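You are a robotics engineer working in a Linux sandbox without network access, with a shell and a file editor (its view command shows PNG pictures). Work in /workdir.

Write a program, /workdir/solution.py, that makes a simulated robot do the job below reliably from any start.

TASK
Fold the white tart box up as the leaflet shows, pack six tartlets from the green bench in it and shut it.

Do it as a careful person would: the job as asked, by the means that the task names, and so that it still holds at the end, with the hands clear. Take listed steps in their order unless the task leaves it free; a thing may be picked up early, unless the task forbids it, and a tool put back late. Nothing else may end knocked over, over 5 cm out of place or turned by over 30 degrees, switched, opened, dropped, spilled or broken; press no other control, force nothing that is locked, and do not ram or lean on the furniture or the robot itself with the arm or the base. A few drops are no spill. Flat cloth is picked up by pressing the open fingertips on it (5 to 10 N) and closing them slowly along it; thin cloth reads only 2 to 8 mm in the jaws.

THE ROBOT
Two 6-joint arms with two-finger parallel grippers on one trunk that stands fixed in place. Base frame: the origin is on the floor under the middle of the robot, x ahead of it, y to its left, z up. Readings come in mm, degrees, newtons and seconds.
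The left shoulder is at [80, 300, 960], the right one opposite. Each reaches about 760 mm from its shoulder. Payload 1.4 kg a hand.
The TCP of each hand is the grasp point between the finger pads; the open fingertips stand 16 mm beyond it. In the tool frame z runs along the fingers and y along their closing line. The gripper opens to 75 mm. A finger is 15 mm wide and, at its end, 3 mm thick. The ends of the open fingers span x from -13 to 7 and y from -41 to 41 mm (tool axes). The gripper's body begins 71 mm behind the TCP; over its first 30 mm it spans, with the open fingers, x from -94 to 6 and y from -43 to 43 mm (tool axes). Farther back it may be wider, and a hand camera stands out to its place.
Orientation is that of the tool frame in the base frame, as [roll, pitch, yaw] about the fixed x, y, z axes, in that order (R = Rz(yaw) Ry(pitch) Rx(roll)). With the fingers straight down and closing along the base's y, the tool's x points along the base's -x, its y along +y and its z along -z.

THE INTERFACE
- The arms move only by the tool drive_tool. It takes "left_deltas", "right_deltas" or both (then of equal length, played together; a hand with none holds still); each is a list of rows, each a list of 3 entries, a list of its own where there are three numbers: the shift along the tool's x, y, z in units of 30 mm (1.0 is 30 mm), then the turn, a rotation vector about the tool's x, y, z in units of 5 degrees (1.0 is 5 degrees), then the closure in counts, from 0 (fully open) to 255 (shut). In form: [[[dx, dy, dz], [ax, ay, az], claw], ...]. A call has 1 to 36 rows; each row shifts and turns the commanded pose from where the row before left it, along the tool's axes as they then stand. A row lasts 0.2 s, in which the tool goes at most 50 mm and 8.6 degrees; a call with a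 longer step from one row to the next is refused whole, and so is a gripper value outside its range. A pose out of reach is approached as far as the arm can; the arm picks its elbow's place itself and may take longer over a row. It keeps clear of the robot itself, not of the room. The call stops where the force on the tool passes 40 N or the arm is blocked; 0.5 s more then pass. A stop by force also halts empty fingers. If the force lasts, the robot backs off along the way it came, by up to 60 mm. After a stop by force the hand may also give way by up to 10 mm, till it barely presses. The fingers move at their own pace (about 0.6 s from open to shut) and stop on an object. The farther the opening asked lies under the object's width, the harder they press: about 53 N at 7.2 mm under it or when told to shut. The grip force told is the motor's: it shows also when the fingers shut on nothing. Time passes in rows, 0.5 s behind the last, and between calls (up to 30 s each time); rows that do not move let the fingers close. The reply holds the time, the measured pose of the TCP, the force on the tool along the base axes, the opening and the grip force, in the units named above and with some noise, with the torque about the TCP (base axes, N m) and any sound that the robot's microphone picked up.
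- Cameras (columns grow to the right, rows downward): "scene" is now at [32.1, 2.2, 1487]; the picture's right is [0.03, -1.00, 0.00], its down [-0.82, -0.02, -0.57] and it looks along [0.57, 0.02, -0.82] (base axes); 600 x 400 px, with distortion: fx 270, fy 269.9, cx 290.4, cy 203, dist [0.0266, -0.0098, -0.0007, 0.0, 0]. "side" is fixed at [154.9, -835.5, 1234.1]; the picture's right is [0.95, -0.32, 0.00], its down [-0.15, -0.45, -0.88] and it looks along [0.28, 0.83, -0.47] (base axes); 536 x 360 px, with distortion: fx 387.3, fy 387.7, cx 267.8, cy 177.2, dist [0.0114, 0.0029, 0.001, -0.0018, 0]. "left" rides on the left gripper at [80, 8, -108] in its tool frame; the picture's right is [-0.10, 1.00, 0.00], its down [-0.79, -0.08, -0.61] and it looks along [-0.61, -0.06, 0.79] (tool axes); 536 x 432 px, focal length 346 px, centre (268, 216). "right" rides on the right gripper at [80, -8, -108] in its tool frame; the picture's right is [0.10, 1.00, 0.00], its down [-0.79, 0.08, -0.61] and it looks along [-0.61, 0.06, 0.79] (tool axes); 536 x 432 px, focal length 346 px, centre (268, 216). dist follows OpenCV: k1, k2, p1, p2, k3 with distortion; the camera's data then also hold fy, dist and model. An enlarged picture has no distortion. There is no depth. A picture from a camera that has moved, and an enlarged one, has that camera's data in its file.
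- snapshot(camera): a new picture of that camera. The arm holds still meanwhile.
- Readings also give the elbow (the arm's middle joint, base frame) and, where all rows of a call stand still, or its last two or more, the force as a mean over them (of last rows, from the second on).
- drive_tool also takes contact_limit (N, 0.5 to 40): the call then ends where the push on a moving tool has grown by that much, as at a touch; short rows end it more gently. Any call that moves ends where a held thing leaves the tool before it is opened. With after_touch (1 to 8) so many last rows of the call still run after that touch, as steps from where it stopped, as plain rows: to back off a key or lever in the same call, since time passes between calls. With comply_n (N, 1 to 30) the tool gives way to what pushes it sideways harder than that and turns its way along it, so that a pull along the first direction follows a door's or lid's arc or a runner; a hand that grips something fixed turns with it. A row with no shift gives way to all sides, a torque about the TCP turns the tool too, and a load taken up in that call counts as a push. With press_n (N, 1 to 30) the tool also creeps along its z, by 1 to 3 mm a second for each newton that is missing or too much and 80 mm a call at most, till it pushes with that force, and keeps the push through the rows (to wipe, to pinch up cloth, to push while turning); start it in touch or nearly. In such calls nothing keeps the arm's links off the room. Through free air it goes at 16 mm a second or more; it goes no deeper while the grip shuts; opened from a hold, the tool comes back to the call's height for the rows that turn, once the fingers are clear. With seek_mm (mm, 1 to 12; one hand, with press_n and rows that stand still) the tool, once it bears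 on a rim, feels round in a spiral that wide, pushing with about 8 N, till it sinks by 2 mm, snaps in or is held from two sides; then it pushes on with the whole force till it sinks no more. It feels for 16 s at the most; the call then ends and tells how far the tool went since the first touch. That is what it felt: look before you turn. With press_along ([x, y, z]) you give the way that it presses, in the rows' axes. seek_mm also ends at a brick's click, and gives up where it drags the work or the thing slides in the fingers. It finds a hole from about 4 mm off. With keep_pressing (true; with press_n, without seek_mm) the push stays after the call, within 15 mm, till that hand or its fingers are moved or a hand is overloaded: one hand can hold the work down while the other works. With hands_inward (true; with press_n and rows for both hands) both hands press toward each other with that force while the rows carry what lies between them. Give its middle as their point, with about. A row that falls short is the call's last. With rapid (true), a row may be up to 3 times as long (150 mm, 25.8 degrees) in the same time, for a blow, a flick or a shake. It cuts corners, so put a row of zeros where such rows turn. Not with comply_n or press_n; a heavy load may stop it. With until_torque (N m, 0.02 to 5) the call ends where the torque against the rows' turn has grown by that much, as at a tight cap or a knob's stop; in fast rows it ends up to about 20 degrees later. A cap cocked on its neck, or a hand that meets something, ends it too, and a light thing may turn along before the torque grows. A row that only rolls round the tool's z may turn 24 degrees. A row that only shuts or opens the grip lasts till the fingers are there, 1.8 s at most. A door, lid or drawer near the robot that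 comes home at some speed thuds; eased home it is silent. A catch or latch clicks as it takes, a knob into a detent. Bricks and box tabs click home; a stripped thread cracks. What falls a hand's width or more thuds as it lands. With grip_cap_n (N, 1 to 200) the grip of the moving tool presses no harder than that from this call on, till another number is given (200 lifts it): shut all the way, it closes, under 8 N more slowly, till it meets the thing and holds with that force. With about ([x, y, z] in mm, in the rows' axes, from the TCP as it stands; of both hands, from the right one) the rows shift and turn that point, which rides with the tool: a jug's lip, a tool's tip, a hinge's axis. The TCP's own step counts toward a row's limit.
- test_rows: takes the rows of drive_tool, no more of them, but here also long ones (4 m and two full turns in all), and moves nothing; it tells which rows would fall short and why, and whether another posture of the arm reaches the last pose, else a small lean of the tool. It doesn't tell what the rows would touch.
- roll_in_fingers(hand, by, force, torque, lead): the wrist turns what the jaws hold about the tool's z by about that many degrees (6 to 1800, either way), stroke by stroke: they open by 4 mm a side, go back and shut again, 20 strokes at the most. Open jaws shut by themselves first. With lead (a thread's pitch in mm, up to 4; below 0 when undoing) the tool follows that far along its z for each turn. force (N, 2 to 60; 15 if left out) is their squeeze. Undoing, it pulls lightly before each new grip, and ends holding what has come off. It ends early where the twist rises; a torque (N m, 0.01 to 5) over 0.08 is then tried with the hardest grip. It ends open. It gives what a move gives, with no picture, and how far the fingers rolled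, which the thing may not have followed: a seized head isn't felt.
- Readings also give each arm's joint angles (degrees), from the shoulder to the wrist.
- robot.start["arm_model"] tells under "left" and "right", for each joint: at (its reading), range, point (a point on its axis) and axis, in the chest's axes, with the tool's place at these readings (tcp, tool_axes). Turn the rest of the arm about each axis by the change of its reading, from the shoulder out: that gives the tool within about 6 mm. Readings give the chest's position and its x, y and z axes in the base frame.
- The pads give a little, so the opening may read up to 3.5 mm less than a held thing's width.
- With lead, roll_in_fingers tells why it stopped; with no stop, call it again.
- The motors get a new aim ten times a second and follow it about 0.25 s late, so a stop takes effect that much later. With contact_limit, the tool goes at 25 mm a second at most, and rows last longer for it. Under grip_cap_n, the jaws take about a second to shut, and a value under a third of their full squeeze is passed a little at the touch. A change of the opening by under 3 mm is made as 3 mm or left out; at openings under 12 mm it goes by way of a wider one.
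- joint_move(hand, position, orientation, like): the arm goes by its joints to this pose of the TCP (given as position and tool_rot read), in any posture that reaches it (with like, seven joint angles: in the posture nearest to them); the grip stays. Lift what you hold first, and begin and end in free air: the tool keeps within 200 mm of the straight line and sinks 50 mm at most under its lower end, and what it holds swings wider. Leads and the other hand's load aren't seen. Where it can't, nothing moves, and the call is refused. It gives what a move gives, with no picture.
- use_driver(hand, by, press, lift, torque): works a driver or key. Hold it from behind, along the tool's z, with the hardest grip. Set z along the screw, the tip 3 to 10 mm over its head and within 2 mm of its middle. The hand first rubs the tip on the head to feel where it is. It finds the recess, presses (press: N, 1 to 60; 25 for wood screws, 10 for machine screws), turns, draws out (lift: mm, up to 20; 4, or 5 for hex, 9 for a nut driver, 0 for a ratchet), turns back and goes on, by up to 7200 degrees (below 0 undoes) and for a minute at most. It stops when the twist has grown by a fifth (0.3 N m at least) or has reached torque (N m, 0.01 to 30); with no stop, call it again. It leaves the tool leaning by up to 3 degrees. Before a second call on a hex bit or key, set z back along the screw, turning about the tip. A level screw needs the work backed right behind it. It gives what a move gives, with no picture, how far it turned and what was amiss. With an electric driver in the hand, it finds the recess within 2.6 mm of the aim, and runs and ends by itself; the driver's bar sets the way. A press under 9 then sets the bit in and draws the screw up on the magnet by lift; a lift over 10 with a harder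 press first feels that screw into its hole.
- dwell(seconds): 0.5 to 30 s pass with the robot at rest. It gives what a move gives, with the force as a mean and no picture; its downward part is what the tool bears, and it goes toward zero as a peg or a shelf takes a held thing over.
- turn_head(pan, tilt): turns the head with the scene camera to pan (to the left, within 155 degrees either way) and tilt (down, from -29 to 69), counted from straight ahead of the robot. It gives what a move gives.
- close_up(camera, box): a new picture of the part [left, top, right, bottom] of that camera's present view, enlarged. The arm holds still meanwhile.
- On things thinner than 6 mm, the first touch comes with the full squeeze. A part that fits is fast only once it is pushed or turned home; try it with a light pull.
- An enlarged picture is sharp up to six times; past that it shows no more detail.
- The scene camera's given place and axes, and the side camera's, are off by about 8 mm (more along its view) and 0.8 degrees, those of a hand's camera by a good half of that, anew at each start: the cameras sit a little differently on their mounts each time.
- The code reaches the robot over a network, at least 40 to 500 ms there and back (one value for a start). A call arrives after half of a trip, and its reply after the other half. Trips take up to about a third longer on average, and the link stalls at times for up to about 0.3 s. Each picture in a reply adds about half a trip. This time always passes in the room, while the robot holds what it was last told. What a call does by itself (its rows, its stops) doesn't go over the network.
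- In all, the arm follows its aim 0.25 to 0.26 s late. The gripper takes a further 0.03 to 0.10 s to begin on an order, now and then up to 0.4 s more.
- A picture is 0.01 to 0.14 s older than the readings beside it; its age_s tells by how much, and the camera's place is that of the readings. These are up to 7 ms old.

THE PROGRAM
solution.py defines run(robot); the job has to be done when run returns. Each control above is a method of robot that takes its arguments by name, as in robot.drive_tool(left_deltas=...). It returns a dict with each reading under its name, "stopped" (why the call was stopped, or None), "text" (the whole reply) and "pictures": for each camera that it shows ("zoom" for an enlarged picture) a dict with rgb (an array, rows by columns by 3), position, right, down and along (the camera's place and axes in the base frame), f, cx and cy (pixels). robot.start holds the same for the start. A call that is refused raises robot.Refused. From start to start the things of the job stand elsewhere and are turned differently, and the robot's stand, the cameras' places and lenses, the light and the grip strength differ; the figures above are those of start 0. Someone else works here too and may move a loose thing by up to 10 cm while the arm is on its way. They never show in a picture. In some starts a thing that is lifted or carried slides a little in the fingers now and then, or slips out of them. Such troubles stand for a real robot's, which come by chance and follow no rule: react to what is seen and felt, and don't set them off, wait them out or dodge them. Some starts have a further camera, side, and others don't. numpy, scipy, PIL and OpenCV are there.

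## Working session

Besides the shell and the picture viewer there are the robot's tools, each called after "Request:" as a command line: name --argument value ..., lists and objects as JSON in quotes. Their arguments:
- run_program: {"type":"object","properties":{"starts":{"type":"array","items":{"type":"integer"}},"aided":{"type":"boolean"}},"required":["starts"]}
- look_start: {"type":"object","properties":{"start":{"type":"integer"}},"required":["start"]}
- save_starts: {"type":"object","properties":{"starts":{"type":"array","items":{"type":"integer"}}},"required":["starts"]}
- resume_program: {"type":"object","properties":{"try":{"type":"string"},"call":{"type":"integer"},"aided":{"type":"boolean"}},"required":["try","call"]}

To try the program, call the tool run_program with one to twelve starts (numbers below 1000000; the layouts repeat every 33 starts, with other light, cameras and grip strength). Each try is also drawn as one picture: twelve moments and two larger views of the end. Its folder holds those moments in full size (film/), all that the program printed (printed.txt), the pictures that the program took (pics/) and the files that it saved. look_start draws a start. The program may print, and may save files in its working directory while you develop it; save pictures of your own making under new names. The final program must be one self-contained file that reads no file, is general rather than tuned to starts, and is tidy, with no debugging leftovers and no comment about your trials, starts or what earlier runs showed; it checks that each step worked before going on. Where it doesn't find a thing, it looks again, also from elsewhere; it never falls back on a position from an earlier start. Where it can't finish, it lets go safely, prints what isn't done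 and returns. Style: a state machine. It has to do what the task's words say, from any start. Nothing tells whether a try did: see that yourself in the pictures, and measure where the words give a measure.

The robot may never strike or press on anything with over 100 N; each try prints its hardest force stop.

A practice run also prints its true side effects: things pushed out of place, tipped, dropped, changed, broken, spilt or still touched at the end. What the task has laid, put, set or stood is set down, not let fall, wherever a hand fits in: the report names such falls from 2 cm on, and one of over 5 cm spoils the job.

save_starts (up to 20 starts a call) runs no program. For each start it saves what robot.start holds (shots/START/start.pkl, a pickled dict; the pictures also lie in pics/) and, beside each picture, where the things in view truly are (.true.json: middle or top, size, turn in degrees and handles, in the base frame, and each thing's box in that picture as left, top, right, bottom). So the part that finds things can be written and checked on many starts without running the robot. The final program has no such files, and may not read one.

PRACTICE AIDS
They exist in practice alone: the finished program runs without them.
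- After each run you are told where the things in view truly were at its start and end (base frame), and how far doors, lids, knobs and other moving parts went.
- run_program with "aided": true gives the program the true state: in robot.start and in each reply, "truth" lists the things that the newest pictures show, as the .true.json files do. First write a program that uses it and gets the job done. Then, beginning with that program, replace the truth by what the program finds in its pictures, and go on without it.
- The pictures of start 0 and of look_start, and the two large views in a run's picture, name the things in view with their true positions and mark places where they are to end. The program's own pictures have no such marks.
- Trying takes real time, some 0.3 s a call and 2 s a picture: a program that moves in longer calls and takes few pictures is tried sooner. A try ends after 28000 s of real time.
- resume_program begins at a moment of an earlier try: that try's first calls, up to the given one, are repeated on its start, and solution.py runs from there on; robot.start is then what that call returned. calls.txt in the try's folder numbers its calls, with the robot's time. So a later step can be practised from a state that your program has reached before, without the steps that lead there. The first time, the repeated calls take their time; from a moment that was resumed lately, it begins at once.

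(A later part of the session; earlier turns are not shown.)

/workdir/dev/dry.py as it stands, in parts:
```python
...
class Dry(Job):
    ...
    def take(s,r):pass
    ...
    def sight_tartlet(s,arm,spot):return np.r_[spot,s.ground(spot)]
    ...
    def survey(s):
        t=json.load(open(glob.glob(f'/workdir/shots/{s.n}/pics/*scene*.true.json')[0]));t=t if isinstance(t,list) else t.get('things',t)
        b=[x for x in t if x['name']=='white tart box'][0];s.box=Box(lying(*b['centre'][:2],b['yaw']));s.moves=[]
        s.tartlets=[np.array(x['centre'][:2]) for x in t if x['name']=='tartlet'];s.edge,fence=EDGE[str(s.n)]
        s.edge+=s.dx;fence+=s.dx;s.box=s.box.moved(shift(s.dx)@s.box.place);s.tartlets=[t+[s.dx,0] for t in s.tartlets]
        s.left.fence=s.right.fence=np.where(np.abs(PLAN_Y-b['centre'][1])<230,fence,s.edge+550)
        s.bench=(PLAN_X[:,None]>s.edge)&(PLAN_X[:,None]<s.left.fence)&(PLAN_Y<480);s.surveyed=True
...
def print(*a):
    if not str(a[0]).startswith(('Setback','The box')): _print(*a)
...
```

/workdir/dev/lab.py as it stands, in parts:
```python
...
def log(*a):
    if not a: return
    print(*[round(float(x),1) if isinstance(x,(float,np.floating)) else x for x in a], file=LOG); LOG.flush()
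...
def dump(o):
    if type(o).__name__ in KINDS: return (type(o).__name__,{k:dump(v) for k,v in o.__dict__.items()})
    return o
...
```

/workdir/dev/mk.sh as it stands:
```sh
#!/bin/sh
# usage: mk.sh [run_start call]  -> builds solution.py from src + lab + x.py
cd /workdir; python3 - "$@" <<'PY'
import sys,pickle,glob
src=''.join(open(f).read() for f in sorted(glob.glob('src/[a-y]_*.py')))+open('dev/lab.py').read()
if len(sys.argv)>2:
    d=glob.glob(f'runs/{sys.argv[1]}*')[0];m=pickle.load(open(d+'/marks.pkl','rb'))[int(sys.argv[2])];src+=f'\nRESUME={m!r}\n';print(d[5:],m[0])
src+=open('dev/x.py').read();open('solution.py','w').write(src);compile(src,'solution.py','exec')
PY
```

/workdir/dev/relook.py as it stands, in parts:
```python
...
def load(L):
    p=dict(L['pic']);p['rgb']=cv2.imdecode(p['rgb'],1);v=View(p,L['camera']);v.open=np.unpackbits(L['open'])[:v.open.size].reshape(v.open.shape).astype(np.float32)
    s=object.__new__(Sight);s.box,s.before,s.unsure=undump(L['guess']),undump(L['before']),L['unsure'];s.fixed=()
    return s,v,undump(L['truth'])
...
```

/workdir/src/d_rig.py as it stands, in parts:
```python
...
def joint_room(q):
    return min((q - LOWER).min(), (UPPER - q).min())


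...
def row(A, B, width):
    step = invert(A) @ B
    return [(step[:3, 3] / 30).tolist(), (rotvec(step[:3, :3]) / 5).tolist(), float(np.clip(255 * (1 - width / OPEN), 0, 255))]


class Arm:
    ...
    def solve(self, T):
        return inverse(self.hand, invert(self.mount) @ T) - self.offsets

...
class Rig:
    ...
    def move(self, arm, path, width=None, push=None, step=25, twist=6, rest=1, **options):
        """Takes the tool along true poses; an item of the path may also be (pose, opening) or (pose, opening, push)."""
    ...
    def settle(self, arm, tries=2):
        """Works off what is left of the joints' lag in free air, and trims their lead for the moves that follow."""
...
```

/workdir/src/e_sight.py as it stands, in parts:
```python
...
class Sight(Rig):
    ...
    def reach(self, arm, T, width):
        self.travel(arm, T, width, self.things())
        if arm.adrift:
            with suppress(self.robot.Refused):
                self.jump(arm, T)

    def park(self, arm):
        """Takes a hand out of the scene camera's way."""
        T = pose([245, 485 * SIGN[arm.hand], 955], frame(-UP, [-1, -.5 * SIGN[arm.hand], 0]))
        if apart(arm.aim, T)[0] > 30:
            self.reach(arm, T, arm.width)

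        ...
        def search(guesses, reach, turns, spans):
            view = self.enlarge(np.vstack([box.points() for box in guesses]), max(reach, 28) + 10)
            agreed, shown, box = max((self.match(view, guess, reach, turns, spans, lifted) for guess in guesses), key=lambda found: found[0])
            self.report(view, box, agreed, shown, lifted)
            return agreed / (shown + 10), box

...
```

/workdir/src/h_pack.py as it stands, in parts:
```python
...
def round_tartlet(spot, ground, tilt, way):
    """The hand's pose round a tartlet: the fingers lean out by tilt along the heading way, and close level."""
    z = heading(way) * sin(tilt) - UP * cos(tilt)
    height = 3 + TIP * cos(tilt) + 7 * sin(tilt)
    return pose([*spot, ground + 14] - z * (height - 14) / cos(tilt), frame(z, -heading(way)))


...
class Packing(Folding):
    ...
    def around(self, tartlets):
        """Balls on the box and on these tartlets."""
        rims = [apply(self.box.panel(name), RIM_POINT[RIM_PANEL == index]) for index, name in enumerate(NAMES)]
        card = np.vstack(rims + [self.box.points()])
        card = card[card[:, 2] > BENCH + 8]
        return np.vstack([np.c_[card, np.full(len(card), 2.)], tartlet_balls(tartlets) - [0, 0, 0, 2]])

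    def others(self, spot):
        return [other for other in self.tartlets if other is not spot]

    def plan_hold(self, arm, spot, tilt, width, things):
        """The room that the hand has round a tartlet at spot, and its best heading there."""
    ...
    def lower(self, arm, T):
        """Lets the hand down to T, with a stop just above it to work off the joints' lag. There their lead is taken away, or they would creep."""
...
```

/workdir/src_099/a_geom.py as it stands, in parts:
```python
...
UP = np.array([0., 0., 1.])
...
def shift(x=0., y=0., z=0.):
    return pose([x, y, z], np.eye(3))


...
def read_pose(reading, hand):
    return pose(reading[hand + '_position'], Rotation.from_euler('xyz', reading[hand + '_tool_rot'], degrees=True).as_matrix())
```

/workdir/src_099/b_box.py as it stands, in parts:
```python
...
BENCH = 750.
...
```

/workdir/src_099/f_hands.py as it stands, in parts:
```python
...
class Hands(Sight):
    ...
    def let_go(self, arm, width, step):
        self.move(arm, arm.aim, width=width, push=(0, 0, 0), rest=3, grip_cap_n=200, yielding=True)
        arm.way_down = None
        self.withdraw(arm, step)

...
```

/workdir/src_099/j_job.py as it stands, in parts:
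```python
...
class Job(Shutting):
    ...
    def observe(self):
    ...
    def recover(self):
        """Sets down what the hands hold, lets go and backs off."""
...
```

```bash
cd /workdir; awk '/^class X/{p=1} p' runs/102_start8/solution.py | head -40; for r in 102_start1 102_start14 102_start8 102_start19; do grep -E "^[A-Z] " runs/$r/log.txt | cut -c1-300 | head -6; done; echo; cat runs/105_*/log.txt | grep "> set" | sed 's/.* w //' | awk '{if($3>3.5) print}' ; python3 - <<'E'
import json,glob
t=json.load(open(glob.glob('/workdir/shots/0/pics/*scene*.true.json')[0]));t=t if isinstance(t,list) else t.get('things',t)
print([x for x in t if x['name']=='tartlet'][0])
E
```

```text
class X(Lab,Job):
    def main(s):
        for _ in range(3):
            try: s.survey(); break
            except Setback: pass
        s.observe()
        dice=np.random.default_rng(1)
        for spot in list(s.tartlets):
            things=s.around(s.others(spot)); plans=[]
            for arm in s.left,s.right:
                for tilt in (0,8,16,24,31,38,43):
                    room,way=s.plan_hold(arm,spot,tilt,68,things)
                    if room>2: plans.append((min(room,6)-tilt/30,len(plans),arm,tilt,way))
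            if not plans: continue
            _,_,arm,tilt,way=max(plans)
            try:
                s.reach(arm,shift(z=42)@round_tartlet(spot,BENCH,tilt,way),68); s.settle(arm)
                foot=s.sight_tartlet(arm,spot); T=round_tartlet(foot[:2],foot[2],tilt,way); s.lower(arm,T)
                out=[]
                for i in range(22):
                    s.move(arm,[(arm.aim,(55,68)[i%2])]*2+[T@shift(y=dice.uniform(-2,2))],rest=0,yielding=True)
                    for width in GRIP_WIDTHS: s.move(arm,arm.aim,width=width,yielding=True)
                    out.append(f"{arm.opening:.1f}/{s.reading[arm.hand+'_gripper_force']:.1f}")
                load=apply(invert(arm.pose),foot)*[1,0,1]
                s.move(arm,shift(z=18)@T,step=16,yielding=True); s.settle(arm); s.show(arm,'left'); s.sight_load(arm,apply(arm.pose,load))
                s.lower(arm,shift(z=1)@T)
                log('E',arm.hand,tilt,spot,' '.join(out))
                s.let_go(arm,60,62*UP); s.park(arm)
            except Setback as e:
                log('setback',e); s.recover(); s.park(arm)
E left 24 [559.2  38. ] 43.2/2.3 45.2/1.3 43.0/1.6 43.8/1.2 43.0/2.0 42.8/1.9 43.2/2.6 44.4/1.7 43.4/2.1 43.2/2.2 43.2/2.0 43.2/2.1 43.2/2.0 44.4/1.5 43.2/2.1 43.2/2.2 44.4/1.1 43.4/2.4 43.2/1.6 43.8/1.9 45.0/0.7 43.4/1.2
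E left 31 [622.  147.8] 45.0/1.1 44.4/1.5 42.8/1.8 43.6/1.3 42.8/1.7 43.4/1.4 43.8/1.0 43.6/1.5 43.6/1.0 43.6/1.5 43.8/1.3 43.4/1.9 43.6/1.6 43.6/1.3 43.6/1.2 43.2/1.3 44.4/1.2 43.6/1.4 43.6/1.5 43.6/1.5 43.6/1.4 43.2/1.4
E left 0 [385.6 152.5] 44.4/1.5 44.4/0.6 43.6/1.4 43.6/1.3 43.2/1.3 43.6/0.9 43.8/1.8 43.2/1.8 44.4/0.5 43.2/1.5 44.4/1.1 43.6/1.8 43.2/1.0 43.8/1.2 43.2/1.4 44.4/1.2 43.6/1.4 43.6/1.4 43.6/1.1 43.6/1.5 43.6/2.0 43.6/1.4
E left 0 [482.7  43. ] 45.0/2.2 43.6/2.3 38.2/15.4 43.0/1.7 43.0/1.8 43.6/1.4 43.2/2.1 43.6/1.6 44.8/1.5 43.4/1.3 44.6/0.6 44.4/1.4 43.2/2.2 44.6/2.0 44.6/2.0 44.8/0.6 43.4/2.7 44.4/1.2 43.2/1.8 45.8/0.1 43.4/2.5 44.6/2.3
E left 0 [473.9 151.3] 44.8/0.8 43.2/1.1 44.4/0.1 44.4/0.6 43.2/0.9 44.4/1.2 43.4/1.0 43.6/1.2 43.6/1.6 43.2/0.9 43.2/1.3 44.4/0.6 43.2/1.7 43.4/1.5 43.6/1.0 44.4/0.7 43.2/1.6 44.2/0.7 44.4/0.3 43.2/1.6 44.2/0.5 44.4/1.1
E right 0 [370.6  73. ] 45.0/1.8 43.2/2.8 39.6/21.6 43.2/1.0 44.2/0.9 44.4/0.4 44.6/0.9 44.8/1.0 45.8/0.0 44.8/0.8 44.6/1.1 44.6/1.0 44.2/0.0 44.2/0.4 44.8/2.1 45.2/1.6 42.8/2.4 45.6/0.0 45.0/1.4 44.8/1.4 45.6/0.0 44.8/1.2
E left 24 [560.4  84.7] 43.5/2.3 44.1/1.7 43.5/1.9 44.1/2.0 44.4/2.1 43.8/1.8 44.1/1.9 43.8/2.3 44.1/1.4 44.4/1.3 43.8/2.4 42.9/2.3 43.2/2.3 43.8/1.7 44.1/2.6 44.4/1.7 43.8/1.8 43.2/2.7 44.4/1.7 43.8/2.4 42.9/3.0 43.5/2.6
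E left 0 [291.9 188.4] 44.7/1.4 44.7/1.5 42.9/2.5 43.8/2.0 44.4/1.5 44.7/0.3 44.7/0.4 44.9/1.1 43.8/1.0 44.1/1.0 42.9/0.6 45.8/0.1 44.9/1.1 45.5/0.1 44.9/1.5 45.8/0.0 44.9/1.6 45.5/0.0 44.7/0.6 44.7/1.0 45.2/1.1 45.5/0.1
E left 0 [376.3 149.4] 43.2/2.7 43.8/2.2 44.1/1.6 43.8/2.1 44.1/1.8 43.8/1.6 44.9/0.6 45.8/0.3 45.8/0.1 44.7/0.1 45.5/0.0 44.7/0.2 44.7/1.0 44.7/0.6 44.7/0.2 42.6/1.7 44.7/0.2 44.7/0.9 44.7/0.0 45.5/0.4 45.8/0.5 44.7/0.9
E right 0 [390.8  71.7] 43.8/2.2 44.9/0.5 44.7/0.8 42.6/2.3 44.7/0.7 44.7/1.1 45.5/0.1 44.7/1.4 44.9/1.3 45.5/0.1 44.7/0.6 44.7/0.8 45.5/0.1 44.7/0.7 44.7/1.6 44.7/2.2 45.8/0.0 44.7/0.3 44.7/0.7 44.7/0.1 45.2/1.2 42.6/1.6
E right 0 [295.5  65.4] 44.9/1.6 43.5/2.1 43.8/1.4 43.5/1.7 44.7/1.2 44.7/0.8 44.9/0.6 44.9/0.5 43.2/1.2 44.4/0.7 44.4/0.9 44.7/1.6 44.9/0.9 42.9/1.3 43.5/0.9 44.7/1.1 44.7/1.6 44.9/1.5 43.2/1.7 44.7/1.6 44.7/1.4 44.9/1.0
E left 0 [476.9 135.8] 44.1/1.8 43.2/2.8 43.8/1.8 44.4/1.8 43.8/2.2 44.1/1.4 44.4/2.1 43.8/1.7 42.9/2.9 43.8/2.4 43.8/2.0 43.5/2.0 44.1/2.0 43.2/2.8 43.8/2.4 44.1/1.8 43.5/2.1 44.1/1.8 43.2/2.8 43.8/2.7 44.1/1.5 43.8/2.4
E left 0 [449.5 241.2] 44.4/0.3 44.5/0.3 44.5/0.9 43.4/1.6 44.4/0.9 44.5/0.7 43.4/1.1 44.5/1.1 44.7/0.8 43.2/1.4 44.4/0.6 44.5/0.5 44.5/0.7 43.4/1.2 44.5/1.1 44.5/0.7 43.4/1.2 44.5/0.6 44.5/0.5 43.4/1.0 44.5/1.1 44.7/0.7
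E left 0 [406.2 157.3] 45.4/1.1 44.5/0.4 44.5/0.9 44.7/1.0 44.7/0.8 44.7/0.5 44.9/0.7 44.5/0.9 44.5/0.8 44.4/0.1 44.5/0.7 44.5/1.1 44.7/0.6 44.9/0.9 44.7/0.8 44.7/0.4 44.5/0.1 44.7/0.4 44.4/1.2 44.5/0.4 44.5/0.5 44.7/0.8
E left 0 [491.6 154.1] 43.2/1.5 44.7/4.4 43.7/1.5 43.4/2.1 44.9/2.2 43.9/2.4 43.9/2.5 43.7/1.2 43.0/2.1 42.8/2.6 42.8/2.5 43.7/1.8 43.4/2.7 44.7/2.1 43.5/1.6 44.9/1.8 44.5/1.8 44.9/2.7 43.7/3.1 43.7/1.9 43.9/2.6 43.9/1.7
E left 0 [366.2 236. ] 43.9/1.9 44.2/1.9 44.2/1.1 44.4/4.0 44.0/5.7 44.4/0.2 44.4/0.5 44.5/0.5 44.5/0.4 44.7/0.4 44.5/0.6 44.5/1.0 44.4/1.1 44.5/0.7 44.5/0.7 42.7/1.4 45.7/0.1 45.2/1.4 42.8/2.2 45.7/0.0 44.4/0.1 44.9/0.1
E left 24 [603.1 126.9] 44.5/0.9 44.5/0.6 44.7/0.8 44.9/0.7 45.7/0.2 42.8/0.8 42.8/1.3 45.7/0.0 42.7/0.8 44.9/0.7 44.2/1.1 44.4/0.8 44.5/0.5 44.5/0.5 44.7/0.5 43.9/0.7 45.7/0.4 45.7/0.0 44.5/0.1 44.7/0.3 42.7/0.6 44.0/1.1
E left 24 [617.3 242.3] 44.5/1.0 44.7/1.3 43.4/1.8 44.5/0.8 43.4/2.2 45.6/13.3 45.7/0.0 45.1/0.1 42.8/1.3 44.5/0.9 44.5/0.8 44.7/0.7 44.0/1.2 42.8/1.6 45.7/0.0 42.8/0.8 42.7/0.8 44.4/10.4 44.4/0.7 44.5/0.7 44.7/0.6 42.8/1.0
E left 0 [538.4  71.3] 43.5/2.6 44.0/1.6 43.5/1.1 44.0/1.7 43.5/2.2 43.7/1.8 43.2/2.2 43.7/2.6 44.6/0.7 44.8/0.5 44.8/0.1 43.2/1.1 44.3/1.4 44.6/0.8 44.6/0.0 44.8/0.5 44.8/0.6 43.2/2.0 44.3/0.8 44.3/0.5 44.6/1.5 44.8/1.1
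E left 31 [619.1  83.6] 43.2/1.8 43.5/2.0 44.8/1.3 43.2/1.7 44.3/1.8 44.8/1.4 44.8/0.8 43.7/1.5 44.8/1.0 43.7/1.8 44.8/0.8 44.8/1.0 42.9/1.9 43.7/2.2 44.3/0.0 44.8/1.2 45.1/0.8 45.6/0.1 44.8/1.0 45.1/0.1 45.6/0.0 44.8/1.7
E right 38 [615.8 -48. ] 44.3/0.8 44.6/1.1 44.8/0.9 44.8/0.7 43.2/1.2 43.2/0.7 44.3/0.6 44.6/1.0 44.8/0.7 44.8/0.5 43.2/1.6 43.2/1.7 44.3/0.7 44.6/1.2 44.8/1.0 44.8/0.9 43.2/1.9 44.3/1.2 44.6/0.6 44.6/0.4 44.8/0.2 44.8/1.1
E right 0 [451.3 -41.3] 44.6/0.4 44.8/0.5 44.6/0.5 44.6/0.7 44.8/0.3 44.8/1.1 43.2/1.6 44.3/1.0 44.3/0.3 44.6/0.6 44.8/0.4 44.8/0.2 42.9/1.0 43.2/1.2 44.3/0.4 44.6/0.0 44.6/0.4 44.8/0.7 45.1/0.2 44.8/0.2 44.8/0.9 43.2/1.1
E left 0 [452.   72.2] 43.5/1.9 44.0/2.2 44.6/1.2 44.8/0.3 44.8/1.0 44.8/0.9 44.0/1.1 43.7/1.5 44.8/1.1 43.5/1.8 44.8/1.0 44.8/1.0 43.5/1.9 44.6/1.2 44.8/0.5 45.1/0.8 43.5/1.9 44.6/0.8 44.8/0.5 44.3/0.9 44.6/1.1 44.8/0.8
E right 24 [534.4 -23.8] 44.3/1.6 44.8/1.8 44.8/1.1 43.2/2.2 44.6/1.7 44.0/1.5 44.3/1.6 44.6/1.6 44.8/1.0 42.9/2.0 43.5/1.5 44.8/0.8 43.2/2.2 43.7/2.0 42.9/2.3 43.5/2.3 44.8/1.2 42.9/2.3 43.5/1.9 44.8/1.2 44.3/1.3 43.7/1.5

{'name': 'tartlet', 'centre': [388.0, 171.0, 760.0], 'size': [49.0, 49.0, 19.0], 'yaw': -89.0, 'tilt': 0, 'foot_top_z': [750.0, 769.0], 'box': [231, 235, 247, 250]}
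```

```bash
cd /workdir; grep -B3 -A12 "w 44.5 g 8.2" runs/105_start6/log.txt | cut -c1-200; sed -n 683,696p runs/105_start6/calls.txt | tr '\n' ';'; ls runs/105_start6/pics | sed -n 1,200p | tail -32 | tr '\n' ' '
```

```text
 look672 0.38 [ 407. -147.] 176 e [1. 0. 0.] 
transfer left 0 [454.7 269.7] -4.4 [326.  12.] -17.3
 sight [0.5 5.2 0.8]
   > picked tart-tcp [  0.7  -0.7 -11.3] in box [ -16. -423.   10.] tilt 0.0 err [-0.7 -0.7  1.5] w 44.5 g 8.2
 red 0.0
SETBACK there is no tartlet between the jaws ['pack_next:1996', 'transfer:1931', 'sight_load:1898'] box[ 418. -144.] y176 t0 
 look696 0.38 [ 407. -147.] 176 e [1. 0. 0.] 
transfer right 24 [362.8  84.7] 51.8 [ 465.7 -125.2] 73.3
 sight [2.4 1.6 0.6]
  !! stopped in row 2 (right hand): the held thing left the tool; the commanded pose is now the measured one
   > picked tart-tcp [ -1.5  -0.9 -12. ] in box [  60. -226.   10.] tilt 0.0 err [ 1.5 -0.1  0.9] w 44.5 g 1.0
 red 96.0
 conf717 0.34 [ 407. -147.] 175 e [ 1.  0. -0.] 
 load [ 7.5 -0.6 20.1] [ 1.1 -0.3 -0. ]
   > set tart-tcp [ -1.8  -1.9 -11.6] in box [-59. -23.  13.] tilt 1.0 err [ 0.  -0.1 -0.5] w 44.5 g 1.2
   > left tart-tcp [ -3.6   3.8 -72.4] in box [-58. -23.  13.] tilt 0.0 err [ 1.5 -4.8 -1.8] w 55.4 g 0.0
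683 1224.9 s drive_tool;684 1225.7 s drive_tool;685 1227.1 s drive_tool;686 1228.9 s drive_tool;687 1234.2 s drive_tool;688 1235.3 s drive_tool;689 1236.5 s drive_tool;690 1236.6 s snapshot;691 1238.1 s drive_tool;692 1239.5 s drive_tool;693 1240.7 s drive_tool;694 1240.8 s test_rows;695 1244.8 s drive_tool;696 1244.9 s close_up;530_zoom.json 530_zoom.png 531_zoom.json 531_zoom.png 534_zoom.json 534_zoom.png 548_zoom.json 548_zoom.png 549_zoom.json 549_zoom.png 552_zoom.json 552_zoom.png 559_zoom.json 559_zoom.png 576_zoom.json 576_zoom.png 594_zoom.json 594_zoom.png 600_zoom.json 600_zoom.png 601_zoom.json 601_zoom.png 604_zoom.json 604_zoom.png 610_zoom.json 610_zoom.png 630_zoom.json 630_zoom.png 631_zoom.json 631_zoom.png 636_right.json 636_right.png 
```

```bash
cd /workdir; cat > dev/x.py <<'E'
class X(Lab,Job):
    def raw(s,arm,widths,dz=0,**kw):
        rows=[row(np.eye(4),shift(z=dz),w) for w in widths]; t=s.reading['time']
        s.take(s.robot._r.drive_tool(**{arm.hand+'_deltas':rows},**kw)); st=s.reading['stopped']; arm.width=widths[-1]
        arm.command=arm.command@shift(z=dz*len(rows)); g=s.reading[arm.hand+'_gripper_force']
        if st:
            for each in s.left,s.right: each.command,each.adrift=read_pose(s.reading,each.hand),True
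        first=(int(re.search(r'[0-9]+',st)[0]) if st else 0,s.reading['time']-t,arm.opening,g)
        s.take(s.robot._r.dwell(seconds=.8))
        return first+(arm.opening,s.reading[arm.hand+'_gripper_force'])
    def main(s):
        for _ in range(3):
            try: s.survey(); break
            except Setback: pass
        s.observe()
        dice=np.random.default_rng(1); out=[]; aim=44.2
        for n,spot in enumerate(list(s.tartlets)):
            things=s.around(s.others(spot)); plans=[]
            for arm in s.left,s.right:
                for tilt in (0,8,16,24):
                    room,way=s.plan_hold(arm,spot,tilt,68,things)
                    if room>4: plans.append((min(room,8)-tilt/30,len(plans),arm,tilt,way))
            if not plans: continue
            _,_,arm,tilt,way=max(plans)
            try:
                s.reach(arm,shift(z=42)@round_tartlet(spot,BENCH,tilt,way),68); s.settle(arm)
                foot=s.sight_tartlet(arm,spot); T=round_tartlet(foot[:2],foot[2],tilt,way); s.lower(arm,T)
                for i in range(40):
                    v='abcde'[(i+n)%5]
                    P=round_tartlet(foot[:2],foot[2],tilt,way+dice.uniform(-14,14))
                    if joint_room(arm.solve(P))<2: P=T
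                    s.move(arm,[(arm.aim,60)]*2+[P,P,(P,48.7),(P,48.7),(P,48.7)],rest=0,yielding=True,grip_cap_n=200)
                    r=(s.raw(arm,[aim]*2) if v=='a' else s.raw(arm,[aim],-.3) if v=='b' else s.raw(arm,[aim,aim+1.3,aim+1.3],-.1) if v=='c' else
                       s.raw(arm,[aim]*6,-.1) if v=='d' else s.raw(arm,[0],grip_cap_n=2.5))
                    out.append((v,n,i,*r)); pickle.dump(out,open('pinch.pkl','wb'))
                    if v=='e': arm.width=60
                s.let_go(arm,60,62*UP); s.park(arm)
            except Setback as e:
                log('setback',e); s.recover(); s.park(arm)
        r=s.robot._r.snapshot(camera='scene'); log([t for t in r.get('truth',[]) if t['name'].startswith('tartlet')])
E
sh dev/mk.sh
```

```text
(no output)
```

Request:
run_program --starts '[5,3,9,12]' --aided true

```text
start 5: the program ran to its end; ended at 1348 s after 786 calls; force stops 0; side effects: tartlet broken; picture: runs/106_start5/film.png
truly, at the start (base frame, mm): white tart box middle [403.0, -221.0, 751.0], turned -167.0 degrees; tartlet middle [299.0, 14.0, 760.0], turned -63.0 degrees; white tart box inside top [404.0, -222.0, 753.0], turned -167.0 degrees; tartlet middle [409.0, 150.0, 760.0], turned 35.0 degrees; tartlet middle [420.0, 21.0, 760.0], turned -13.0 degrees; tartlet middle [513.0, 25.0, 760.0], turned 80.0 degrees; tartlet middle [320.0, 112.0, 760.0], turned -67.0 degrees; tartlet middle [596.0, 35.0, 760.0], turned 140.0 degrees; white tart box front wall middle [381.0, -119.0, 751.0], turned to -0.0 degrees (shut 90.0, open 0.0); white tart box wall top middle [374.0, -92.0, 751.0], turned to -0.0 degrees (shut 90.0, open 0.0); white tart box right front ear middle [255.0, -146.0, 751.0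], turned to -0.0 degrees (shut 90.0, open 0.0); white tart box right side middle [278.0, -249.0, 751.0], turned to 0.0 degrees (shut 90.0, open 0.0); white tart box inner wall middle [369.0, -65.0, 751.0], turned to -0.0 degrees (shut 90.0, open 0.0); white tart box back wall middle [426.0, -322.0, 751.0], turned to -0.0 degrees (shut 90.0, open 0.0); white tart box left front ear middle [506.0, -90.0, 751.0], turned to -0.0 degrees (shut 90.0, open 0.0); white tart box left side middle [529.0, -192.0, 751.0], turned to 0.0 degrees (shut 90.0, open 0.0)
truly, at the end (base frame, mm): white tart box middle [403.0, -221.0, 751.0], turned -167.0 degrees; tartlet middle [305.0, 18.0, 760.0], turned -72.0 degrees; white tart box inside top [404.0, -222.0, 753.0], turned -167.0 degrees; tartlet middle [417.0, 152.0, 760.0], turned 25.0 degrees; tartlet middle [426.0, 20.0, 760.0], turned -15.0 degrees; tartlet middle [520.0, 31.0, 758.0], turned 91.0 degrees; tartlet middle [324.0, 110.0, 760.0], turned -64.0 degrees; tartlet middle [596.0, 35.0, 760.0], turned 140.0 degrees; white tart box right lid wing middle [333.0, -447.0, 751.0], turned to 0.0 degrees (shut 90.0, open 0.0); white tart box right back ear middle [300.0, -349.0, 751.0], turned to 0.0 degrees (shut 90.0, open 0.0); blue cooling block middle [275.0, 695.0, 785.0], turned 0.0 degrees; white tart box lid middle [447.0, -418.0, 751.0], turned to 0.0 degrees (shut 90.0, open 0.0); white tart box lid flap middle [468.0, -510.0, 751.0], turned to 0.0 degrees (shut 90.0, open 0.0); white tart box right side middle [278.0, -249.0, 751.0], turned to 0.0 degrees (shut 90.0, open 0.0); white tart box back wall middle [426.0, -322.0, 751.0], turned to -0.0 degrees (shut 90.0, open 0.0); forked post middle [320.0, -830.0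, 793.0], turned -90.0 degrees
truly, parts that move: white tart box front wall turns from 90 (shut) to 0 (open) degrees: -0 at the start, -0 to -0 on the way, -0 at the end; white tart box wall top turns from 90 (shut) to 0 (open) degrees: -0 at the start, -0 to -0 on the way, -0 at the end; white tart box right front ear turns from 90 (shut) to 0 (open) degrees: -0 at the start, -0 to -0 on the way, -0 at the end; white tart box right side turns from 90 (shut) to 0 (open) degrees: 0 at the start, 0 to 0 on the way, 0 at the end; white tart box inner wall turns from 90 (shut) to 0 (open) degrees: -0 at the start, -0 to -0 on the way, -0 at the end; white tart box back wall turns from 90 (shut) to 0 (open) degrees: -0 at the start, -0 to -0 on the way, -0 at the end; white tart box left front ear turns from 90 (shut) to 0 (open) degrees: -0 at the start, -0 to -0 on the way, -0 at the end; white tart box left side turns from 90 (shut) to 0 (open) degrees: 0 at the start, 0 to 0 on the way, 0 at the end

start 3: the program ran to its end; ended at 1395 s after 784 calls; force stops 0; side effects: tartlet broken; tartlet broken; picture: runs/106_start3/film.png
truly, at the start (base frame, mm): white tart box middle [481.0, -333.0, 751.0], turned 166.0 degrees; tartlet middle [402.0, -39.0, 760.0], turned -19.0 degrees; white tart box inside top [480.0, -335.0, 753.0], turned 166.0 degrees; tartlet middle [615.0, -25.0, 760.0], turned 70.0 degrees; tartlet middle [506.0, 59.0, 760.0], turned 91.0 degrees; tartlet middle [404.0, 90.0, 760.0], turned 53.0 degrees; tartlet middle [543.0, -107.0, 760.0], turned -107.0 degrees; tartlet middle [478.0, -26.0, 760.0], turned -9.0 degrees; white tart box right front ear middle [381.0, -201.0, 751.0], turned to -0.0 degrees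 (shut 90.0, open 0.0); white tart box right side middle [356.0, -303.0, 751.0], turned to 0.0 degrees (shut 90.0, open 0.0); white tart box front wall middle [505.0, -232.0, 751.0], turned to -0.0 degrees (shut 90.0, open 0.0); white tart box wall top middle [512.0, -205.0, 751.0], turned to -0.0 degrees (shut 90.0, open 0.0); white tart box inner wall middle [518.0, -179.0, 751.0], turned to -0.0 degrees (shut 90.0, open 0.0); white tart box right back ear middle [332.0, -403.0, 751.0], turned to 0.0 degrees (shut 90.0, open 0.0); white tart box back wall middle [456.0, -434.0, 751.0], turned to -0.0 degrees (shut 90.0, open 0.0); white tart box left front ear middle [630.0, -262.0, 751.0], turned to -0.0 degrees (shut 90.0, open 0.0)
truly, at the end (base frame, mm): white tart box middle [481.0, -333.0, 751.0], turned 166.0 degrees; tartlet middle [537.0, -75.0, 760.0], turned -97.0 degrees; white tart box inside top [480.0, -335.0, 753.0], turned 166.0 degrees; tartlet middle [465.0, 11.0, 760.0], turned -22.0 degrees; tartlet middle [509.0, 64.0, 760.0], turned 92.0 degrees; tartlet middle [410.0, 88.0, 760.0], turned 57.0 degrees; tartlet middle [412.0, -35.0, 760.0], turned -11.0 degrees; tartlet middle [615.0, -25.0, 760.0], turned 70.0 degrees; white tart box right lid wing middle [317.0, -505.0, 751.0], turned to 0.0 degrees (shut 90.0, open 0.0); white tart box right back ear middle [332.0, -403.0, 751.0], turned to 0.0 degrees (shut 90.0, open 0.0); blue cooling block middle [325.0, 645.0, 785.0], turned 0.0 degrees; white tart box lid middle [433.0, -530.0, 751.0], turned to 0.0 degrees (shut 90.0, open 0.0); white tart box lid flap middle [411.0, -621.0, 751.0], turned to 0.0 degrees (shut 90.0, open 0.0); white tart box right side middle [356.0, -303.0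, 751.0], turned to 0.0 degrees (shut 90.0, open 0.0); white tart box back wall middle [456.0, -434.0, 751.0], turned to -0.0 degrees (shut 90.0, open 0.0); white carrier base middle [120.0, 750.0, 805.0], turned 0.0 degrees
truly, parts that move: white tart box right front ear turns from 90 (shut) to 0 (open) degrees: -0 at the start, -0 to -0 on the way, -0 at the end; white tart box right side turns from 90 (shut) to 0 (open) degrees: 0 at the start, 0 to 0 on the way, 0 at the end; white tart box front wall turns from 90 (shut) to 0 (open) degrees: -0 at the start, -0 to -0 on the way, -0 at the end; white tart box wall top turns from 90 (shut) to 0 (open) degrees: -0 at the start, -0 to -0 on the way, -0 at the end; white tart box inner wall turns from 90 (shut) to 0 (open) degrees: -0 at the start, -0 to -0 on the way, -0 at the end; white tart box right back ear turns from 90 (shut) to 0 (open) degrees: 0 at the start, 0 to 0 on the way, 0 at the end; white tart box back wall turns from 90 (shut) to 0 (open) degrees: -0 at the start, -0 to -0 on the way, -0 at the end; white tart box left front ear turns from 90 (shut) to 0 (open) degrees: -0 at the start, -0 to -0 on the way, -0 at the end

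start 9: the program ran to its end; ended at 1187 s after 647 calls; force stops 0; side effects: tartlet broken; tartlet broken; picture: runs/106_start9/film.png
truly, at the start (base frame, mm): white tart box middle [452.0, -283.0, 751.0], turned -173.0 degrees; tartlet middle [382.0, 63.0, 760.0], turned -44.0 degrees; white tart box inside top [452.0, -285.0, 753.0], turned -173.0 degrees; tartlet middle [598.0, -58.0, 760.0], turned 65.0 degrees; tartlet middle [479.0, -25.0, 760.0], turned 4.0 degrees; tartlet middle [388.0, -32.0, 760.0], turned -104.0 degrees; tartlet middle [485.0, 54.0, 760.0], turned 42.0 degrees; tartlet middle [569.0, 34.0, 760.0], turned 137.0 degrees; white tart box right front ear middle [312.0, -194.0, 751.0], turned to -0.0 degrees (shut 90.0, open 0.0); white tart box right side middle [324.0, -298.0, 751.0], turned to 0.0 degrees (shut 90.0, open 0.0); white tart box front wall middle [440.0, -180.0, 751.0], turned to -0.0 degrees (shut 90.0, open 0.0); white tart box right back ear middle [336.0, -401.0, 751.0], turned to 0.0 degrees (shut 90.0, open 0.0); white tart box wall top middle [437.0, -152.0, 751.0], turned to -0.0 degrees (shut 90.0, open 0.0); white tart box inner wall middle [434.0, -125.0, 751.0], turned to -0.0 degrees (shut 90.0, open 0.0); white tart box back wall middle [464.0, -386.0, 751.0], turned to -0.0 degrees (shut 90.0, open 0.0); white tart box right lid wing middle [358.0, -501.0, 751.0], turned to 0.0 degrees (shut 90.0, open 0.0)
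truly, at the end (base frame, mm): white tart box middle [452.0, -283.0, 751.0], turned -173.0 degrees; tartlet middle [392.0, 60.0, 760.0], turned -33.0 degrees; white tart box inside top [452.0, -285.0, 753.0], turned -173.0 degrees; tartlet middle [598.0, -58.0, 760.0], turned 65.0 degrees; tartlet middle [473.0, -9.0, 760.0], turned -8.0 degrees; tartlet middle [397.0, -29.0, 760.0], turned -98.0 degrees; tartlet middle [491.0, 56.0, 760.0], turned 31.0 degrees; tartlet middle [569.0, 34.0, 760.0], turned 137.0 degrees; white tart box right lid wing middle [358.0, -501.0, 751.0], turned to 0.0 degrees (shut 90.0, open 0.0); white tart box right back ear middle [336.0, -401.0, 751.0], turned to 0.0 degrees (shut 90.0, open 0.0); blue cooling block middle [325.0, 645.0, 785.0], turned 0.0 degrees; white tart box right side middle [324.0, -298.0, 751.0], turned to 0.0 degrees (shut 90.0, open 0.0); white tart box lid middle [475.0, -484.0, 751.0], turned to 0.0 degrees (shut 90.0, open 0.0); white tart box back wall middle [464.0, -386.0, 751.0], turned to -0.0 degrees (shut 90.0, open 0.0); white tart box lid flap middle [486.0, -578.0, 751.0], turned to 0.0 degrees (shut 90.0, open 0.0); white carrier base middle [120.0, 750.0, 805.0], turned 0.0 degrees
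truly, parts that move: white tart box right front ear turns from 90 (shut) to 0 (open) degrees: -0 at the start, -0 to -0 on the way, -0 at the end; white tart box right side turns from 90 (shut) to 0 (open) degrees: 0 at the start, 0 to 0 on the way, 0 at the end; white tart box front wall turns from 90 (shut) to 0 (open) degrees: -0 at the start, -0 to -0 on the way, -0 at the end; white tart box right back ear turns from 90 (shut) to 0 (open) degrees: 0 at the start, 0 to 0 on the way, 0 at the end; white tart box wall top turns from 90 (shut) to 0 (open) degrees: -0 at the start, -0 to -0 on the way, -0 at the end; white tart box inner wall turns from 90 (shut) to 0 (open) degrees: -0 at the start, -0 to -0 on the way, -0 at the end; white tart box back wall turns from 90 (shut) to 0 (open) degrees: -0 at the start, -0 to -0 on the way, -0 at the end; white tart box right lid wing turns from 90 (shut) to 0 (open) degrees: 0 at the start, 0 to 0 on the way, 0 at the end

start 12: the program ran to its end; ended at 1817 s after 922 calls; force stops 0; side effects: tartlet broken; tartlet broken; tartlet broken; picture: runs/106_start12/film.png
truly, at the start (base frame, mm): white tart box middle [403.0, -213.0, 751.0], turned -173.0 degrees; tartlet middle [432.0, 67.0, 760.0], turned -5.0 degrees; white tart box inside top [404.0, -214.0, 753.0], turned -173.0 degrees; tartlet middle [360.0, 149.0, 760.0], turned -22.0 degrees; tartlet middle [605.0, 158.0, 760.0], turned 108.0 degrees; tartlet middle [358.0, 46.0, 760.0], turned -66.0 degrees; tartlet middle [440.0, 155.0, 760.0], turned 30.0 degrees; tartlet middle [531.0, 3.0, 760.0], turned 43.0 degrees; white tart box right front ear middle [262.0, -125.0, 751.0], turned to -0.0 degrees (shut 90.0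, open 0.0); white tart box right side middle [276.0, -229.0, 751.0], turned to 0.0 degrees (shut 90.0, open 0.0); white tart box front wall middle [390.0, -110.0, 751.0], turned to -0.0 degrees (shut 90.0, open 0.0); white tart box wall top middle [386.0, -82.0, 751.0], turned to -0.0 degrees (shut 90.0, open 0.0); white tart box inner wall middle [383.0, -55.0, 751.0], turned to -0.0 degrees (shut 90.0, open 0.0); white tart box right back ear middle [289.0, -332.0, 751.0], turned to 0.0 degrees (shut 90.0, open 0.0); white tart box back wall middle [417.0, -316.0, 751.0], turned to -0.0 degrees (shut 90.0, open 0.0); white tart box left front ear middle [517.0, -92.0, 751.0], turned to -0.0 degrees (shut 90.0, open 0.0)
truly, at the end (base frame, mm): white tart box middle [403.0, -213.0, 751.0], turned -173.0 degrees; tartlet middle [443.0, 62.0, 760.0], turned -12.0 degrees; white tart box inside top [404.0, -214.0, 753.0], turned -173.0 degrees; tartlet middle [368.0, 146.0, 760.0], turned -21.0 degrees; tartlet middle [608.0, 159.0, 760.0], turned 108.0 degrees; tartlet middle [365.0, 53.0, 760.0], turned -67.0 degrees; tartlet middle [449.0, 156.0, 760.0], turned 24.0 degrees; tartlet middle [531.0, 5.0, 760.0], turned 55.0 degrees; white tart box right lid wing middle [313.0, -432.0, 751.0], turned to 0.0 degrees (shut 90.0, open 0.0); white tart box right back ear middle [289.0, -332.0, 751.0], turned to 0.0 degrees (shut 90.0, open 0.0); white tart box lid flap middle [442.0, -506.0, 751.0], turned to 0.0 degrees (shut 90.0, open 0.0); white tart box lid middle [430.0, -413.0, 751.0], turned to 0.0 degrees (shut 90.0, open 0.0); white tart box back wall middle [417.0, -316.0, 751.0], turned to -0.0 degrees (shut 90.0, open 0.0); blue cooling block middle [275.0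, 745.0, 785.0], turned 0.0 degrees; white tart box right side middle [276.0, -229.0, 751.0], turned to 0.0 degrees (shut 90.0, open 0.0); forked post middle [320.0, -780.0, 793.0], turned -90.0 degrees
truly, parts that move: white tart box right front ear turns from 90 (shut) to 0 (open) degrees: -0 at the start, -0 to -0 on the way, -0 at the end; white tart box right side turns from 90 (shut) to 0 (open) degrees: 0 at the start, 0 to 0 on the way, 0 at the end; white tart box front wall turns from 90 (shut) to 0 (open) degrees: -0 at the start, -0 to -0 on the way, -0 at the end; white tart box wall top turns from 90 (shut) to 0 (open) degrees: -0 at the start, -0 to -0 on the way, -0 at the end; white tart box inner wall turns from 90 (shut) to 0 (open) degrees: -0 at the start, -0 to -0 on the way, -0 at the end; white tart box right back ear turns from 90 (shut) to 0 (open) degrees: 0 at the start, 0 to 0 on the way, 0 at the end; white tart box back wall turns from 90 (shut) to 0 (open) degrees: -0 at the start, -0 to -0 on the way, -0 at the end; white tart box left front ear turns from 90 (shut) to 0 (open) degrees: -0 at the start, -0 to -0 on the way, -0 at the end
```

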